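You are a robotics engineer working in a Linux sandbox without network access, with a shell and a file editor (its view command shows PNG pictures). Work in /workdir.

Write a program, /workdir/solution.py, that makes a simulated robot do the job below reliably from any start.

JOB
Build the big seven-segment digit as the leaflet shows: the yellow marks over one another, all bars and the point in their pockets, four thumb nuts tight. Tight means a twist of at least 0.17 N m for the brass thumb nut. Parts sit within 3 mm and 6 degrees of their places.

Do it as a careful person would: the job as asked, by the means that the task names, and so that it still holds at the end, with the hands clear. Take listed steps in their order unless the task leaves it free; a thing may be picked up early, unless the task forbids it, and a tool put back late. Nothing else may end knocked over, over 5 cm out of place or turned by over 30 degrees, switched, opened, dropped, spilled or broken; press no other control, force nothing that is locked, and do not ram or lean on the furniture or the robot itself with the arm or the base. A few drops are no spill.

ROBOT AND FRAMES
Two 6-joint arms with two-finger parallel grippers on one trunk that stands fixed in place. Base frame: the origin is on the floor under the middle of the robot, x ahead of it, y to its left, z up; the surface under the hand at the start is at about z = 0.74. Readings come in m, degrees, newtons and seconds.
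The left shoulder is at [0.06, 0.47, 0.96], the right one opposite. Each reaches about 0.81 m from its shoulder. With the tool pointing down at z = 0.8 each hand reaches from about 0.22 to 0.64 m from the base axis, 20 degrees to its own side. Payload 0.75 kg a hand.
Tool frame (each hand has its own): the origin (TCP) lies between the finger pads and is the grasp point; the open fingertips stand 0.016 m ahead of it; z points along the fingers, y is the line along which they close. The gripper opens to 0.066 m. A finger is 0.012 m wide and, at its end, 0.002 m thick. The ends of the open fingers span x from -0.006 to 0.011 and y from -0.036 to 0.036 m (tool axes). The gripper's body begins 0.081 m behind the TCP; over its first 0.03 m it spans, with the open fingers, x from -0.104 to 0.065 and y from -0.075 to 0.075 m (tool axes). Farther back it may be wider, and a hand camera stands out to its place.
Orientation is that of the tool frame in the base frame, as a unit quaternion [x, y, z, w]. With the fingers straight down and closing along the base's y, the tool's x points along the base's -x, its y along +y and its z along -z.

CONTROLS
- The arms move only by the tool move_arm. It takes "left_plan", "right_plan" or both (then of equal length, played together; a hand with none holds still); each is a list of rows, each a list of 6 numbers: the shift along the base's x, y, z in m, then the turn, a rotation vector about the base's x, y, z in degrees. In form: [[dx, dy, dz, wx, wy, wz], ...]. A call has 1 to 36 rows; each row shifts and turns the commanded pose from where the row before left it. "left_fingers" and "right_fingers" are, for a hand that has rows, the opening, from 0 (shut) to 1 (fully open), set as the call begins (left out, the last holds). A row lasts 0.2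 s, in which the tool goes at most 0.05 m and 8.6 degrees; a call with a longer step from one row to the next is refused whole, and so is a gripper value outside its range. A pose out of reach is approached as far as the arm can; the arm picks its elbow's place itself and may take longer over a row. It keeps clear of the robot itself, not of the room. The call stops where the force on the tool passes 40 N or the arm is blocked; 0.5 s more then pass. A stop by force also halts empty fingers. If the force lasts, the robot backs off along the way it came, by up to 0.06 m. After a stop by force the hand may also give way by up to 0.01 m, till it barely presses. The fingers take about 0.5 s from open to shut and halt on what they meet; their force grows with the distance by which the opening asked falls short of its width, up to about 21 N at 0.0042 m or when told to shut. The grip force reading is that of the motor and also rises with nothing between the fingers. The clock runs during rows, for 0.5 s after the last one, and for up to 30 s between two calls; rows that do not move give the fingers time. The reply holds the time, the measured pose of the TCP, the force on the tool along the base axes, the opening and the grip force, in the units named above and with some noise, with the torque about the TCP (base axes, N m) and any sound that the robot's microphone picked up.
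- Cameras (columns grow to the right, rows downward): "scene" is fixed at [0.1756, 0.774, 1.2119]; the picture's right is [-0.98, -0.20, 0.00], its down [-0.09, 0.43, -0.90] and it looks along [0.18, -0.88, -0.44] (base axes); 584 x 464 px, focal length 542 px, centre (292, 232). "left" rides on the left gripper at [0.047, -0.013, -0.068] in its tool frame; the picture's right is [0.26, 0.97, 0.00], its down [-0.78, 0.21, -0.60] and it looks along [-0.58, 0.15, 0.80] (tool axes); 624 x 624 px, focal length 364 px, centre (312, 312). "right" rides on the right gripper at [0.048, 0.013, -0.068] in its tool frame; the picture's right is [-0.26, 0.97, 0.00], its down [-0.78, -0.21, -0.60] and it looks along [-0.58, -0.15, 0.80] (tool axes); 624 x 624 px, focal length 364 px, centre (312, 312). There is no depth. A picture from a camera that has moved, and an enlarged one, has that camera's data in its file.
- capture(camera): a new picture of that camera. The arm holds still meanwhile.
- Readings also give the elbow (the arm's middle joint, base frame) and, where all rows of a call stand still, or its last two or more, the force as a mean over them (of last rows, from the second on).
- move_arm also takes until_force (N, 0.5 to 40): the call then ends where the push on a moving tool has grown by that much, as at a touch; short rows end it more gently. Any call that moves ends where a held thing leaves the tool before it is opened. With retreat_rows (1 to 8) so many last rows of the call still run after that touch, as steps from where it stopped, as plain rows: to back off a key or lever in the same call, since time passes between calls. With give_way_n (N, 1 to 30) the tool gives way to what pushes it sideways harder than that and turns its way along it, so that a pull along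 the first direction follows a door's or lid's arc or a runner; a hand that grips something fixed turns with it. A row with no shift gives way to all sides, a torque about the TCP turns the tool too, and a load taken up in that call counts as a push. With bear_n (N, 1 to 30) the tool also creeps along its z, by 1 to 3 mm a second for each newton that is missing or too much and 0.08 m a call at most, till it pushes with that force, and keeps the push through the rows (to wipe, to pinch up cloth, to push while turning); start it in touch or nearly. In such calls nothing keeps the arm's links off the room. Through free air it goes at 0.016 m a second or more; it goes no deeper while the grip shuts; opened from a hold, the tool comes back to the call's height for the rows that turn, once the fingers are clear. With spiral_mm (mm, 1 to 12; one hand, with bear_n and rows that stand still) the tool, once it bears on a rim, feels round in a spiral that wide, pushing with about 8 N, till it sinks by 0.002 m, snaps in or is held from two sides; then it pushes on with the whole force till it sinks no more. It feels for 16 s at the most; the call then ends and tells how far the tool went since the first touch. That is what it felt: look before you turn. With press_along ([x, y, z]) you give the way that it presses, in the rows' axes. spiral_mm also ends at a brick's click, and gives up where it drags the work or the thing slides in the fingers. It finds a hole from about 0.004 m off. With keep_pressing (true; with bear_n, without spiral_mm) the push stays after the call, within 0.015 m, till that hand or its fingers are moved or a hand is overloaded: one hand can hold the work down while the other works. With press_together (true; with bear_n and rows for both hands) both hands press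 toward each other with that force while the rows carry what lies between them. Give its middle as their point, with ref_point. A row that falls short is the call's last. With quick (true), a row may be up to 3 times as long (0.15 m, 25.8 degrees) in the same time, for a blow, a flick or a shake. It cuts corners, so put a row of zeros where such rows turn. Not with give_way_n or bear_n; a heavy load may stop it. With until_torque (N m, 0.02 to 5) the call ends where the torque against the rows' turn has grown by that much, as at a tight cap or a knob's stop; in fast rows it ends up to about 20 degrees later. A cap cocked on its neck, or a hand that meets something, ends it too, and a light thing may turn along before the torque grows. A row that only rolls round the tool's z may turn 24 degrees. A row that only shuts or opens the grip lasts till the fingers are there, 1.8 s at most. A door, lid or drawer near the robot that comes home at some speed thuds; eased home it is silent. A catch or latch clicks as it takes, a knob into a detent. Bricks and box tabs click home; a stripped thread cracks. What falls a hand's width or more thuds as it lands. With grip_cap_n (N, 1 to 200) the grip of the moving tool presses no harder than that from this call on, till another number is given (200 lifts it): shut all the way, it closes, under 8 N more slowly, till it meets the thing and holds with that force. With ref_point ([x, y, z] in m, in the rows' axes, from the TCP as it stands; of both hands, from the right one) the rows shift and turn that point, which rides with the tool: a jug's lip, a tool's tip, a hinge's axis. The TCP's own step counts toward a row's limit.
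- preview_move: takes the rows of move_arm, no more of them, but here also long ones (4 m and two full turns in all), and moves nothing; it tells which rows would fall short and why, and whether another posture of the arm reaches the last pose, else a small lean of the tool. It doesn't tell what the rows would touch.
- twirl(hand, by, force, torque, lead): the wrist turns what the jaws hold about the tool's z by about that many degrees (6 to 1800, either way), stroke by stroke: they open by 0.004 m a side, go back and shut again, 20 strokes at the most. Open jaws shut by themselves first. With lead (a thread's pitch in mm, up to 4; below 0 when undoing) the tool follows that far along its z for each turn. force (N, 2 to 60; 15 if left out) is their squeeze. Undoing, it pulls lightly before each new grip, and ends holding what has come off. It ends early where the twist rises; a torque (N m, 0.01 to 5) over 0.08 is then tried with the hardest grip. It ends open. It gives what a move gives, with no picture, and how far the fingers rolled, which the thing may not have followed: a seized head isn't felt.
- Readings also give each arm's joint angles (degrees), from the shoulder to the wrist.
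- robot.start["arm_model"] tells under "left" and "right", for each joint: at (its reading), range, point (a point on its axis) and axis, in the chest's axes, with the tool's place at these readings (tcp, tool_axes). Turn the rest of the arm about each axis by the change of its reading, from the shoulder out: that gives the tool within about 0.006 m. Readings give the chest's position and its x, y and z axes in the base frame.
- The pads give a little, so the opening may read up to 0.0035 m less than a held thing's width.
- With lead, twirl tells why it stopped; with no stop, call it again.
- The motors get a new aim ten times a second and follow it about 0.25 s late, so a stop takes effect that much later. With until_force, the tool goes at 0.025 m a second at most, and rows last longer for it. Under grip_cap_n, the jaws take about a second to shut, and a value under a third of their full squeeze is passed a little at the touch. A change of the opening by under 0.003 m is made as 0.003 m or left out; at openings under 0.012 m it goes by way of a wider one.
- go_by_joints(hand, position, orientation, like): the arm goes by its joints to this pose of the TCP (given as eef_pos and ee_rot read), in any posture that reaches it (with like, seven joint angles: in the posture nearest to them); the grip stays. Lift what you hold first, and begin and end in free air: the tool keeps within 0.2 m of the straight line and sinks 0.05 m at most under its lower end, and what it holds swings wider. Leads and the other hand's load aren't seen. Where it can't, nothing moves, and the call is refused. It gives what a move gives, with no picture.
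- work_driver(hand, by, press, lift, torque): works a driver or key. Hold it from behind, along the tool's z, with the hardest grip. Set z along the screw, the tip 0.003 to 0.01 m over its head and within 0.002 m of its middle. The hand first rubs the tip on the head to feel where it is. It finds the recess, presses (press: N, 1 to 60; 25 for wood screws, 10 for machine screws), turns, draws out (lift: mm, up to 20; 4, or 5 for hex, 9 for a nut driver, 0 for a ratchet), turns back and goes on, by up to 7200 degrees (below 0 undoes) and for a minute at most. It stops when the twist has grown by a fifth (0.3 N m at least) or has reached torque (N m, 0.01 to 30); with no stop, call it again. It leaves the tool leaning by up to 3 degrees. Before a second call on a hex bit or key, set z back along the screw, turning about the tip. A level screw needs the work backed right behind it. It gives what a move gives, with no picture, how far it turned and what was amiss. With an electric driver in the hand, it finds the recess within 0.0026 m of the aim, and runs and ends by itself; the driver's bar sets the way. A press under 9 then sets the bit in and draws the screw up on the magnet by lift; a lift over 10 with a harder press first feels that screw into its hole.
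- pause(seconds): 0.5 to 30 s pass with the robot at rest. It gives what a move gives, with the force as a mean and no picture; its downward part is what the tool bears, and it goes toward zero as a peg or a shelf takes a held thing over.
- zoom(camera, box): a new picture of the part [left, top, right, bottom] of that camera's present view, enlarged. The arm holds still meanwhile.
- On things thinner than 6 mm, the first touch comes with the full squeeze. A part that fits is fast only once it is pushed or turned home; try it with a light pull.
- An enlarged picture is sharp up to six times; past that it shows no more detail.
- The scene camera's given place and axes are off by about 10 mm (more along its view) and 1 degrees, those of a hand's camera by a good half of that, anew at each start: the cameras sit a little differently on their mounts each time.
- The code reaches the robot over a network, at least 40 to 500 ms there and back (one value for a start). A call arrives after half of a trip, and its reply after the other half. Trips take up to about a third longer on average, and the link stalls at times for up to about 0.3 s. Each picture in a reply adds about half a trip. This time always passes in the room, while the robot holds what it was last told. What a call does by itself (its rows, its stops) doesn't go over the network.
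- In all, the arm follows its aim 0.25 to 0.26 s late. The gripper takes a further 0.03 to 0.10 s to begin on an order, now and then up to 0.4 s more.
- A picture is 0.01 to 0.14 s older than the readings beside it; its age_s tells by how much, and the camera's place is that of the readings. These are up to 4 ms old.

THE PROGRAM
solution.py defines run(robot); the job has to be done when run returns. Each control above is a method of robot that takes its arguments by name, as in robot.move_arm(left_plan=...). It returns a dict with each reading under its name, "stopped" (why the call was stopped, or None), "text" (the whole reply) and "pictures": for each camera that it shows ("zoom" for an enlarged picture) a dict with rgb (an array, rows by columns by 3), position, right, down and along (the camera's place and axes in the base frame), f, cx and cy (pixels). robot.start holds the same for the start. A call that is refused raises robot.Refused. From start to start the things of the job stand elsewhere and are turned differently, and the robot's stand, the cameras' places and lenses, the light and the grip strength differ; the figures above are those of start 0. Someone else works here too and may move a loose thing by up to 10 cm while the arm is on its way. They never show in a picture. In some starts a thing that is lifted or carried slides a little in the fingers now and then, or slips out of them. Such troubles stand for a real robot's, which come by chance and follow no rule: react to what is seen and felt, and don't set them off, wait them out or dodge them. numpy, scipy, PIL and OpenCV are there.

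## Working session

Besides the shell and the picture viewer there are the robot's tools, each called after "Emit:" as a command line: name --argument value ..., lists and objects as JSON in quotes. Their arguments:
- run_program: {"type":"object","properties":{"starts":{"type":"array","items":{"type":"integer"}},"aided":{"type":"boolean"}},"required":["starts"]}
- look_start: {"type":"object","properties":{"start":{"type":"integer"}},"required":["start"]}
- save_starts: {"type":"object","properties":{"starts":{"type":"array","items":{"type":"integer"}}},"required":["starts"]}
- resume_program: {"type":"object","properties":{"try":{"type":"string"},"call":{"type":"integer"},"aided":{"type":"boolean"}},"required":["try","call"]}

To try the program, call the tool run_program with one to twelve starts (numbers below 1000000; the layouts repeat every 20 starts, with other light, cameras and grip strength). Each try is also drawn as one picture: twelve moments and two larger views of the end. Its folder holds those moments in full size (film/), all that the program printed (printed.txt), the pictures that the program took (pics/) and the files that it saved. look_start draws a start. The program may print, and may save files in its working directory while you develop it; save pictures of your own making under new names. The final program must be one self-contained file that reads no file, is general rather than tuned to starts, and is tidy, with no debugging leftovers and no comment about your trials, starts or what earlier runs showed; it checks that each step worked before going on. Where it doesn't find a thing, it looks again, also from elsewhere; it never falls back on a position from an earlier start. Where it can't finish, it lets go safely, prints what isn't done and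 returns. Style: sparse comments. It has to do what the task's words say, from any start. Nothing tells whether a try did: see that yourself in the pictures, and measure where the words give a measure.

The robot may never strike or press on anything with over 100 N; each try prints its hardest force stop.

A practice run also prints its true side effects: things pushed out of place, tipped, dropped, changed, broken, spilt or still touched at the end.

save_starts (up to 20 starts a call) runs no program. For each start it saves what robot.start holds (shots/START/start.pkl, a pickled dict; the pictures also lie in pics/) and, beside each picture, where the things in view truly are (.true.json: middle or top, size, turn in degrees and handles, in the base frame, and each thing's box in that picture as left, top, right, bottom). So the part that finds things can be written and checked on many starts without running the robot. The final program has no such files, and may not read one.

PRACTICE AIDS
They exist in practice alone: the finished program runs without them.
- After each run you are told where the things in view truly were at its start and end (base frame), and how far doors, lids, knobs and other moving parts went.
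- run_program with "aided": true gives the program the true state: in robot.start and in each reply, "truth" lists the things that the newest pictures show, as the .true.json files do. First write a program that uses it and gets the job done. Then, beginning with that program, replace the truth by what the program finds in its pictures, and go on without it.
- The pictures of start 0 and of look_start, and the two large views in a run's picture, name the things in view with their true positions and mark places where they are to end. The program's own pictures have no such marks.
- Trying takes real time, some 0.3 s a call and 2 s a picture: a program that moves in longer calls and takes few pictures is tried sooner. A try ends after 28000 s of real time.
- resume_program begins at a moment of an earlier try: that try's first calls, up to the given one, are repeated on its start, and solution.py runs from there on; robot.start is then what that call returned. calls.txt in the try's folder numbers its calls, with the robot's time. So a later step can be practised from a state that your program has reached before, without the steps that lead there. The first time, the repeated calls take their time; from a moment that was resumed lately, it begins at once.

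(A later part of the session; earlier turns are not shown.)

```bash
cd /workdir; ls; wc -l src/*.py
```

```text
dev
pics
runs
shots
solution.py
src
src_v1
src_v2
start0
view
   100 src/a_base.py
   192 src/b_arm.py
   169 src/c_shapes.py
    35 src/d_outline.py
    88 src/e_world.py
   148 src/f_vision.py
    81 src/g_plates.py
   166 src/h_parts.py
   155 src/i_hand.py
   222 src/j_plan.py
   176 src/k_sight.py
   152 src/l_carry.py
    99 src/m_nuts.py
   221 src/n_job.py
    12 src/z_run.py
  2016 total
```

```bash
cd /workdir; cat src/a_base.py src/b_arm.py
```

```text
"""Builds the big seven-segment digit with two soft arms, guided by the hand cameras."""
import contextlib
import functools
import itertools
import math

import cv2
import numpy as np
from scipy.spatial import ConvexHull
from scipy.spatial.transform import Rotation

MM = 0.001
EX, EY, EZ = np.eye(3)


def unit(v):
    v = np.asarray(v, float)
    return v / np.maximum(np.linalg.norm(v, axis=-1, keepdims=True), 1e-12)


def norm(v):
    return float(np.linalg.norm(v))


def rot(vector):
    return cv2.Rodrigues(np.asarray(vector, float))[0]


def turn(axis, degrees):
    return rot(unit(axis) * np.radians(degrees))


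def spin(axis, radians):
    """Rotations about the x, y or z axis (0, 1, 2) for a whole array of angles."""
    first, second = (axis + 1) % 3, (axis + 2) % 3
    result = np.zeros(np.shape(radians) + (3, 3))
    result[..., axis, axis] = 1
    result[..., first, first] = result[..., second, second] = np.cos(radians)
    result[..., second, first], result[..., first, second] = np.sin(radians), -np.sin(radians)
    return result


def rotvec(matrix):
    return Rotation.from_matrix(matrix[:3, :3]).as_rotvec()


def frame(position=(0, 0, 0), rotation=None):
    pose = np.eye(4)
    pose[:3, 3] = position
    if rotation is not None:
        pose[:3, :3] = rotation
    return pose


def inv(pose):
    return frame(-pose[:3, :3].T @ pose[:3, 3], pose[:3, :3].T)


def apply(pose, points):
    return np.asarray(points, float) @ pose[:3, :3].T + pose[:3, 3]


def moved(poses, shift):
    return frame(shift) @ poses


def nudged(pose, step):
    """The pose shifted by step[:3] and turned about its own origin by step[3:], in the outer axes."""
    return frame(pose[:3, 3] + step[:3], rot(step[3:]) @ pose[:3, :3])


def gap(goal, pose):
    return np.r_[goal[:3, 3] - pose[:3, 3], rotvec(goal[:3, :3] @ pose[:3, :3].T)]


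def angle(a, b):
    return float(np.degrees(np.arccos(np.clip(unit(a) @ unit(b), -1, 1))))


def yaw_of(pose):
    return float(np.degrees(np.arctan2(pose[1, 0], pose[0, 0])))


def wrap(degrees, period=360):
    return (degrees + period / 2) % period - period / 2


def tilt_of(pose):
    return angle(pose[:3, 2], EZ)


def aligning(a, b):
    """The smallest rotation that takes direction a to direction b."""
    axis = np.cross(a, b)
    return turn(axis, angle(a, b)) if norm(axis) > 1e-9 else np.eye(3)


def E6(e): return str((e * np.repeat([1e3, 57.3], 3)).round(1).tolist()).replace(', ', ' ')  #dbg
class Trouble(Exception):
    """A step did not work out; the work is looked at again before going on."""


DOWN = np.diag([-1.0, 1.0, -1.0])
LINKS = np.array([[0, 0, 0], [0.05955, 0, 0.3], [0, 0, 0.3], [0, 0, 0], [0, 0, 0], [0, 0, 0.1998]])
LOWEST = np.radians([-170, -100, 26, -170, 15, -170])
HIGHEST = np.radians([170, 66, 170, 170, 122, 170])
PLAY = np.radians([0.27, 0.64, 0.36, 0, 0, 0.42])
FLICK = np.radians([0, 0, 0, 0, 0, 1.3])
SOFTNESS = np.radians([0, 0.15, 0.135, 0.7, 0.35, 0])
WEIGHTS = np.array([7.8, 8.8, 7.8])
FULL_OPENING = 0.066


def pointing(yaw, pitch=0.0, roll=0.0):
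    """A tool orientation; a positive pitch leans the fingertips toward the camera's side."""
    return turn(EZ, yaw) @ DOWN @ turn(EY, pitch) @ turn(EX, roll)


def read_pose(reply, side):
    return frame(reply[side + '_eef_pos'], Rotation.from_quat(reply[side + '_ee_rot']).as_matrix())


def camera_pose(picture):
    left, _, right = np.linalg.svd(np.array([picture['right'], picture['down'], picture['along']]).T)
    return frame(picture['position'], left @ right)


def steps(start, end, pace=1.0):
    """Joint positions on the way to the end, close enough to be rows."""
    swing = np.abs(end - start)
    count = math.ceil(max(swing.sum() / 0.14, swing[:3].sum() / 0.06, 1e-6) / pace)
    return list(np.linspace(start, end, count + 1)[1:])


class Arm:
    """One arm. Poses are true ones: the joints' readings plus their calibrated offsets."""

    def __init__(self, robot, side):
        self.robot, self.side = robot, side
        self.sign = 1 if side == 'left' else -1
        self.shoulder = np.array(robot.start['chest position']).round(3) + [0.06, 0.47 * self.sign, 0]
        self.axes = np.array([-self.sign * EZ, EY, EY, -self.sign * EZ, EY, -self.sign * EZ])
        self.offset, self.shift, self.bias = np.zeros(6), np.zeros(3), np.zeros(6)
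        self.synced, self.shut = False, False
        self.take(robot.start)
        self.command = self.q - self.sag(self.q)
        self.aim = self.forward(self.command)
        self.nominal_mount = inv(self.forward(self.q)) @ camera_pose(robot.start['pictures'][side])
        self.mount = self.nominal_mount

    def chain(self, q):
        point, rotation, points, axes = self.shoulder, np.eye(3), [], []
        for axis, link, amount in zip(self.axes, LINKS, q):
            points.append(point)
            axes.append(rotation @ axis)
            rotation = rotation @ rot(axis * amount)
            point = point + rotation @ link
        return frame(point, rotation), np.array(points), np.array(axes)

    def forward(self, q):
        return self.chain(q)[0]

    def jacobian(self, q, at=np.zeros(3)):
        pose, points, axes = self.chain(q)
        return np.c_[np.cross(axes, apply(pose, at) - points), axes].T

    def solve(self, poses):
        """The joint readings that put the tool at each pose; not numbers where it is out of reach."""
        x, y, z = np.moveaxis(poses[..., :3, 3] - LINKS[5, 2] * poses[..., :3, 2] - self.shoulder - self.shift, -1, 0)
        upper, fore, skew = norm(LINKS[1]), LINKS[2, 2], math.atan2(LINKS[1, 0], LINKS[1, 2])
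        cosine = np.clip((x * x + y * y + z * z - upper ** 2 - fore ** 2) / (2 * upper * fore), -1, 1)
        bend, heading = np.arccos(cosine), np.arctan2(y, x)
        lean = np.arctan2(np.hypot(x, y), z) - np.arctan2(fore * np.sin(bend), upper + fore * cosine)
        wrist = np.swapaxes(spin(2, heading) @ spin(1, lean + bend), -1, -2) @ poses[..., :3, :3]
        q = np.stack([-self.sign * heading, lean - skew, bend + skew,
                      -self.sign * np.arctan2(wrist[..., 1, 2], wrist[..., 0, 2]),
                      np.arccos(np.clip(wrist[..., 2, 2], -1, 1)),
                      -self.sign * np.arctan2(wrist[..., 2, 1], -wrist[..., 2, 0])], -1) - self.offset
        return np.where(((q > LOWEST) & (q < HIGHEST)).all(-1, keepdims=True), q, np.nan)

    def pose_at(self, q):
        return moved(self.forward(q + self.offset), self.shift)

    @property
    def pose(self):
        return self.pose_at(self.q)

    def refined(self, q, measured, spread):
        """The joints near q that best explain a measured tool pose."""
        weights = np.r_[np.full(3, 1e4), np.full(3, 1 / spread)]
        system = np.r_[self.jacobian(q) * weights[:, None], np.eye(6) * 2e3]
        wanted = np.r_[gap(measured, self.forward(q)) * weights, np.zeros(6)]
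        return q + np.linalg.lstsq(system, wanted, rcond=None)[0]

    def take(self, reply):
        rounded = np.radians(np.delete(reply[self.side + '_joint angles'], 2))
        self.q = self.refined(rounded, read_pose(reply, self.side), 7e-4)
        self.width = reply[self.side + '_gripper_width']
        self.squeeze = reply[self.side + '_grasp_force']
        self.force = np.array(reply[self.side + '_force'])
        self.torque = np.array(reply[self.side + '_torque'])

    def sag(self, q):
        """How far each joint hangs from its command."""
        pose, points, axes = self.chain(q)
        centres = [(points[1] + points[2]) / 2, (points[2] + points[4]) / 2, apply(pose, -0.11 * EZ)]
        torques = [sum(weight * np.cross(EZ, centre - points[joint]) @ axes[joint]
                       for weight, centre, last in zip(WEIGHTS, centres, (1, 3, 5)) if joint <= last) for joint in range(6)]
        return SOFTNESS * torques + self.bias

    def synchronise(self):
        """Sets the commanded pose outright, so that it is known exactly."""
        pose = self.forward(self.command)
        try:
            self.take(self.robot.go_by_joints(
                hand=self.side, position=pose[:3, 3].tolist(), orientation=Rotation.from_matrix(pose[:3, :3]).as_quat().tolist(),
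                like=np.insert(np.degrees(self.command), 2, 0).tolist()))
            self.aim, self.synced = pose, True
        except self.robot.Refused:
            pass

    def row_to(self, pose):
        """The next row, in the robot's own resolution, so that rounding does not add up."""
        step = gap(pose, self.aim)
        row = np.r_[step[:3].round(4), np.degrees(step[3:]).round(2)]
        self.aim = nudged(self.aim, np.r_[row[:3], np.radians(row[3:])])
        return row

    def send(self, commands, **options):
        """Plays joint commands as rows."""
        if not np.isfinite(commands).all():
            raise Trouble('the ' + self.side + ' arm cannot reach that far')
        for first in range(0, len(commands), 36):
            plan = np.array([self.row_to(self.forward(q)) for q in commands[first:first + 36]])
            try:
                reply = self.robot.move_arm(**{self.side + '_plan': plan.tolist()}, **options)
                self.take(reply)
                self.command, stopped = commands[first + len(plan) - 1], reply['stopped']
            except self.robot.Refused as refusal:
                stopped = refusal
            note(side=self.side, q=self.q, c=self.command, sag=self.sag(self.q))  #dbg
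            if stopped or np.abs(self.q - self.command).max() > np.radians(9):
                self.command, self.synced = self.q - self.sag(self.q), False
                self.aim = self.forward(self.command)
                raise Trouble(f'the {self.side} arm stopped ({stopped or "it fell short"})')

    def resting_command(self):
        return np.where(PLAY > 0, self.q - self.sag(self.q), self.command)

    def grip_option(self, opening):
        self.shut = opening == 0
        return {self.side + '_fingers': float(min(opening / FULL_OPENING, 1))}

    def through(self, waypoints, pace=1.0, play=(PLAY, PLAY), opening=None):
        """Goes through these joint positions, with the sag and the joints' play (backward, forward) taken up."""
        commands = [self.command] + [self.resting_command()] * 3 * (opening is not None)
        for before, q in zip([self.q, *waypoints], waypoints):
            way = np.clip((q - before) / np.radians(0.1), -1, 1)
            commands += steps(commands[-1], q - self.sag(q) + way * np.where(way < 0, *play), pace)
        self.send(commands[1:] + commands[-1:], **({} if opening is None else self.grip_option(opening)))

    def nudge(self, error, at, levers, push=0.0, care=1.0, touching=False):
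        """One step that takes the tool's point `at` through this error.

        Joints that stick land only roughly, so they are held in the middle of their play unless they are needed.
        Small turns are only followed along with a larger one, hence the flick of the last joint.
        """
        weights = np.r_[1, 1, 0.6, levers]
        jacobian = self.jacobian(self.q + self.offset, at) * weights[:, None]
        scatter = (care * np.radians([0.1, 0.05, 0.13, 0, 0, 0]) * np.linalg.norm(jacobian, axis=0)) ** 2
        best = None
        for turning, shoulder, elbow in itertools.product((0, 1), repeat=3):
            free = np.array([turning, shoulder or push > 0, elbow, 1, 1, 1])
            change = np.linalg.lstsq(np.r_[jacobian * free, np.eye(6) * 0.01], np.r_[error * weights, np.zeros(6)], rcond=None)[0]
            cost = norm(jacobian @ change - error * weights) ** 2 + scatter @ free
            if best is None or cost < best[0]:
                best = cost, change, np.r_[(np.sign(change) * free)[:5], 1]
        _, change, way = best
        if push > 0:
            change[1], way[1] = max(change[1], 0) + push / np.hypot(*(self.pose[:2, 3] - self.shoulder[:2])), 1
        command = self.q + change - self.sag(self.q) + PLAY * way
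        self.send(steps(self.command, command - FLICK) + [command])
        if not touching:
            self.bias[3:5] += 0.25 * (self.q - self.command - self.sag(self.q))[3:5]

    def fingers(self, opening):
        """Sets the opening with the arm at rest, and waits till the fingers are there or grip."""
        rest = self.resting_command()
        for _ in range(4):
            self.send([rest] * 2, **self.grip_option(opening))
            if abs(self.width - min(opening, FULL_OPENING)) < 0.004 or (self.shut and self.squeeze > 12):
                return
```

```bash
cd /workdir; cat src/c_shapes.py src/d_outline.py src/e_world.py
```

```text
GOLD, RED, GREEN, PALE, DARK, ANY = range(6)


def box(x0, x1, y0, y1):
    return np.array([(x0, y0), (x1, y0), (x1, y1), (x0, y1)], float)


def oblong(x, y, length, width):
    return box(x - length / 2, x + length / 2, y - width / 2, y + width / 2)


def circle(x, y, radius, sides=32):
    turns = (np.arange(sides) + 0.5) * 2 * np.pi / sides
    return np.c_[x + radius * np.cos(turns), y + radius * np.sin(turns)]


def raised(outline, z):
    return np.c_[outline, np.full(len(outline), z)] * MM


def hull_planes(points):
    planes = ConvexHull(points).equations
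    return planes[np.unique(planes.round(6), axis=0, return_index=True)[1]]


def moved_planes(pose, planes):
    normals = planes[:, :3] @ pose[:3, :3].T
    return np.c_[normals, planes[:, 3] - normals @ pose[:3, 3]]


class Shape:
    """A thing's model, given in millimetres: edges to look for, and convex solids that take up room."""

    def __init__(self, name, paint, step):
        self.name, self.paint, self.step = name, paint, step * MM
        self.solids, self.hulls, self.rows = [], [], []

    def edge(self, start, end, faces, inward, paint, kind):
        count = max(1, round(norm(end - start) / self.step))
        for share in (np.arange(count) + 0.5) / count:
            self.rows.append(np.r_[start + (end - start) * share, unit(end - start), *faces, inward, paint, kind])

    def sides(self, outline, z):
        ring = raised(outline, z)
        return [(a, b, unit(np.cross(b - a, EZ))) for a, b in zip(ring, np.roll(ring, -1, 0))]

    def solid(self, points):
        self.hulls.append(points)
        self.solids.append(hull_planes(points))

    def prism(self, outline, low, high, paint=None, rims=(True, True), creases=False):
        """An upright block. Its edges count on the thing's outline, and the top rim everywhere."""
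        paint = self.paint if paint is None else paint
        self.solid(np.r_[raised(outline, low), raised(outline, high)])
        for z, face, wanted in zip((low, high), (-EZ, EZ), rims):
            for a, b, out in self.sides(outline, z) if wanted else ():
                self.edge(a, b, (face, out), -face - out, paint, creases)
        sides = self.sides(outline, low)
        for (a, _, out), (_, _, before) in zip(sides, sides[-1:] + sides):
            self.edge(a, a + EZ * (high - low) * MM, (before, out), -before - out, paint, 0)

    def patch(self, outline, z, paint, face=EZ):
        """A painted area on a face, or with paint ANY the rim of a hole."""
        for a, b, out in self.sides(outline, z):
            self.edge(a, b, (face, face), -out, paint, 2)

    def finish(self, face=()):
        table = np.array(self.rows)
        self.points, self.tangents, self.face_a, self.face_b, self.inward = np.split(table[:, :15], 5, axis=1)
        self.paints, self.kinds = table[:, 15:].T.astype(int)
        self.corners = np.concatenate(self.hulls)
        self.mark = self.points[self.paints == GOLD].mean(0) if GOLD in self.paints else None
        self.middle = (self.corners.min(0) + self.corners.max(0)) / 2
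        self.height = self.corners[:, 2].max()
        self.radius = np.linalg.norm(self.corners - self.middle, axis=1).max()
        cloud = np.concatenate([self.points, *face])
        self.cloud = cloud[np.unique((cloud / self.step / 1.3).round(), axis=0, return_index=True)[1]]
        self.top = self.hulls[0][:, 2].max()
        return self


STUDS = np.array([(x, y, 0) for x in (92, -92) for y in (48, -48)]) * MM
CROSS_BARS = [(56, 0), (0, 0), (-56, 0)]
UPRIGHT_BARS = [(28, 28), (28, -28), (-28, 28), (-28, -28)]
POINT_PLACE = (-56, -48)
CHIP_X = -34


def plate_face(z, windows=False):
    grid = np.array(list(itertools.product(range(-100, 101, 8), range(-56, 57, 8))))
    return [raised(grid[~(windows & (np.abs(np.abs(grid) - (28, 0)) < 18).all(1))], z)]


def segments(length, width):
    return ([oblong(x, y, width, length) for x, y in CROSS_BARS]
            + [oblong(x, y, length, width) for x, y in UPRIGHT_BARS])


def base_shape():
    shape = Shape('base', PALE, 4)
    shape.prism(oblong(0, 0, 215.2, 123), 2, 11.4, creases=True)
    shape.patch(box(-107, -87.9, -35.1, 35.1), 12.5, GOLD)
    for x, y, _ in STUDS / MM:
        shape.prism(circle(x, y, 2.9, 16), 12, 68, ANY, rims=(False, False))
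    return shape.finish(plate_face(12))


def board_shape():
    shape = Shape('lamp board', GREEN, 4)
    shape.prism(oblong(0, 0, 211.8, 123.8), 1, 2.4)
    shape.prism(oblong(CHIP_X, 0, 14, 26), 2.4, 15, DARK)
    shape.patch(box(-103.2, -90.8, -30.2, 30.2), 2.8, GOLD)
    for outline in segments(38.5, 7.1):
        shape.patch(outline, 2.8, ANY)
    for x, y, _ in STUDS / MM:
        shape.patch(circle(x, y, 3.6, 8), 2.4, ANY)
    return shape.finish(plate_face(2.4))


def reflector_shape():
    shape = Shape('reflector', DARK, 4)
    shape.prism(oblong(0, 0, 211.8, 123.9), 0.5, 10)
    shape.patch(box(-103.2, -90.8, -30.2, 30.2), 10.4, GOLD)
    for outline in segments(38.7, 12.7) + [oblong(x, 0, 34, 34) for x in (-28, 28)]:
        shape.patch(outline, 10, ANY)
    shape.patch(circle(*POINT_PLACE, 5.4, 12), 10, ANY)
    for x, y, _ in STUDS / MM:
        shape.prism(circle(x, y, 9, 16), 10, 20.1, rims=(False, True))
        shape.patch(circle(x, y, 3.5, 8), 20.1, ANY)
    return shape.finish(plate_face(10, windows=True))


def spacer_shape():
    shape = Shape('spacer', PALE, 1.5)
    shape.prism(circle(0, 0, 7.5), 0, 20, creases=True)
    shape.patch(circle(0, 0, 3.35, 20), 20, ANY)
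    shape.patch(circle(0, 0, 3.35, 20), 0, ANY, -EZ)
    return shape.finish()


def nut_shape():
    shape = Shape('nut', GOLD, 1.5)
    shape.prism(circle(0, 0, 12.5, 12), 5, 15, creases=True)
    shape.prism(circle(0, 0, 6.5, 20), 0, 5, rims=(True, False))
    shape.patch(circle(0, 0, 3.3, 28), 15, ANY)
    shape.patch(circle(0, 0, 3.3, 28), 0, ANY, -EZ)
    return shape.finish()


def bar_shape():
    shape = Shape('bar', RED, 2)
    head = np.array([(-26, 0), (-19, -7), (19, -7), (26, 0), (19, 7), (-19, 7)]) * (0.993, 0.98)
    shape.prism(head, 10, 21.8, creases=True)
    shape.prism(oblong(0, 0, 38, 12), 1, 10, rims=(True, False), creases=True)
    return shape.finish()


def point_shape():
    shape = Shape('point', RED, 1.5)
    shape.prism(circle(0, 0, 7), 10, 21.8, creases=True)
    shape.prism(circle(0, 0, 5), 1, 10, rims=(True, False), creases=True)
    return shape.finish()


BASE, BOARD, REFLECTOR = base_shape(), board_shape(), reflector_shape()
SPACER, NUT, BAR, POINT = spacer_shape(), nut_shape(), bar_shape(), point_shape()
PLATES = (BASE, BOARD, REFLECTOR)


def block(x0, x1, y0, y1, z0, z1):
    return np.r_[raised(box(x0, x1, y0, y1), z0), raised(box(x0, x1, y0, y1), z1)]


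BLADE = [(-3.5, 0, 16), (7.5, 0, 16), (-3.5, 2, 16), (7.5, 2, 16), (19, 5, -36), (19, 24, -36),
         (-27, 6, -48), (-27, 27, -48), (-27, 7, -60), (-27, 28, -60), (19, 7, -60), (19, 28, -60)]
KNUCKLE = [(x, y, z) for x, z in ((17, -33), (28, -43), (28, -54), (20, -81), (-20, -81), (-20, -33)) for y in (6, 28)]
HOUSING = [block(-22, 22, -75, 75, -107, -81), block(22, 65, -30, 30, -97, -70),
           block(-104, 30, -25, 25, -142, -98), block(-40, 40, -45, 45, -240, -107)]
FINGERTIP = np.array([2, 0, 16]) * MM


def finger_hulls(opening):
    return [(np.array(part) * MM + EY * opening / 2) * (1, side, 1) for part in (BLADE, KNUCKLE) for side in (1, -1)]


@functools.lru_cache(None)
def finger_solids(opening):
    return [hull_planes(hull) for hull in finger_hulls(opening)]


class Outline:
    """The room that a hand and its load take up, in the tool's frame, with a margin around each piece."""

    def __init__(self, opening, load=()):
        hulls = [*finger_hulls(opening), *HOUSING, *load]
        margins = np.array([0, 0, 3, 3] + [5] * len(HOUSING) + [0] * len(load)) * MM
        solids = [hull_planes(hull) - (0, 0, 0, margin) for hull, margin in zip(hulls, margins)]
        self.planes, self.firsts = np.concatenate(solids), np.cumsum([0] + [len(solid) for solid in solids[:-1]])
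        self.corners, self.margins = np.concatenate(hulls), np.repeat(margins, [len(hull) for hull in hulls])

    def distance(self, points):
        return np.maximum.reduceat(points @ self.planes[:, :3].T + self.planes[:, 3], self.firsts, axis=1).min()


TABLE, TRAY = 0.740, 0.749
TRAY_HALF = np.array([135, 380]) * MM
TRAY_RIM = np.array([a + (b - a) * share for a, b in itertools.pairwise(raised(box(-135, 135, -380, 380), 0)[[0, 1, 2, 3, 0]])
                     for share in np.linspace(0, 1, 120)])
RAILS = raised(np.array([(x, y) for x in (-74, -67, 67, 74) for y in range(110, 201, 5)]), 8)
DECK_X, DECK_Z = 0.192, 0.834
DECK_EDGE = np.linspace((DECK_X, -0.6, DECK_Z), (DECK_X, 0.6, DECK_Z), 120)
PLATE_HALF = np.array([107, 62]) * MM


class Thing:
    def __init__(self, shape, pose):
        self.shape, self.pose, self.seat = shape, pose, None
        self.turned, self.tight = 0, False

    @property
    def middle(self):
        return apply(self.pose, self.shape.middle)

    @property
    def solids(self):
        return [moved_planes(self.pose, planes) for planes in self.shape.solids]


class World:
    """Where the things lie, as last seen. A thing with a seat is built in, and moves with the base."""

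    def __init__(self):
        self.things, self.failures = [], []

    def all(self, *shapes):
        return [thing for thing in self.things if thing.shape in shapes]

    def loose(self, *shapes):
        return [thing for thing in self.all(*shapes) if thing.seat is None]

    @property
    def base(self):
        return self.all(BASE)[0].pose

    @property
    def topmost(self):
        """The last plate that was built in."""
        return max((plate for plate in self.all(*PLATES) if plate.seat is not None), key=lambda plate: plate.seat[2, 3])

    def forget(self, *things):
        self.things = [thing for thing in self.things if thing not in things]

    def failures_near(self, point, radius):
        return sum(norm((spot - point)[:2]) < radius for spot in self.failures)

    def put_base(self, pose):
        for thing in self.things:
            if thing.seat is not None:
                thing.pose = pose @ thing.seat

    def floor(self, points, plates=True):
        """The height of the table, tray or plate under these points."""
        local = apply(inv(self.base), points)
        level = np.where((np.abs(local[..., :2]) < TRAY_HALF).all(-1), TRAY, TABLE)
        for plate in self.all(*PLATES) if plates else ():
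            local = apply(inv(plate.pose), points)
            top = points[..., 2] - (local[..., 2] - plate.shape.top) / max(plate.pose[2, 2], 0.5)
            level = np.where((np.abs(local[..., :2]) < PLATE_HALF).all(-1), np.maximum(level, top), level)
        return level

    def solids(self, *but):
        return [solid for thing in self.things if thing not in but for solid in thing.solids]

    def cloud(self, *but):
        return np.concatenate([apply(thing.pose, thing.shape.cloud) for thing in self.things if thing not in but])

    def gauge(self, outline, *but):
        """A function that tells how much room a hand has at a pose: to things, table, leaflet and the robot's deck."""
        cloud, to_base = np.r_[apply(self.base, np.r_[TRAY_RIM, RAILS]), DECK_EDGE, self.cloud(*but)], inv(self.base)

        def room(pose):
            corners = apply(pose, outline.corners)
            x, y, z = apply(to_base, corners).T
            leaflet = np.max([0.137 + 0.37 * z - 0.93 * x, np.abs(y - 0.09) - 0.26, z - 0.28], axis=0)
            neighbours = np.maximum(0.49 - y, z - 0.07)
            deck = np.maximum(corners[:, 0] - DECK_X, corners[:, 2] - DECK_Z) - 0.005
            free = np.min([leaflet, neighbours, deck, corners[:, 2] - self.floor(corners, False)], axis=0) - outline.margins
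            near = cloud[((cloud > corners.min(0) - 0.03) & (cloud < corners.max(0) + 0.03)).all(1)]
            return min(free.min(), outline.distance(apply(inv(pose), near)) if len(near) else 0.03)
        return room
```

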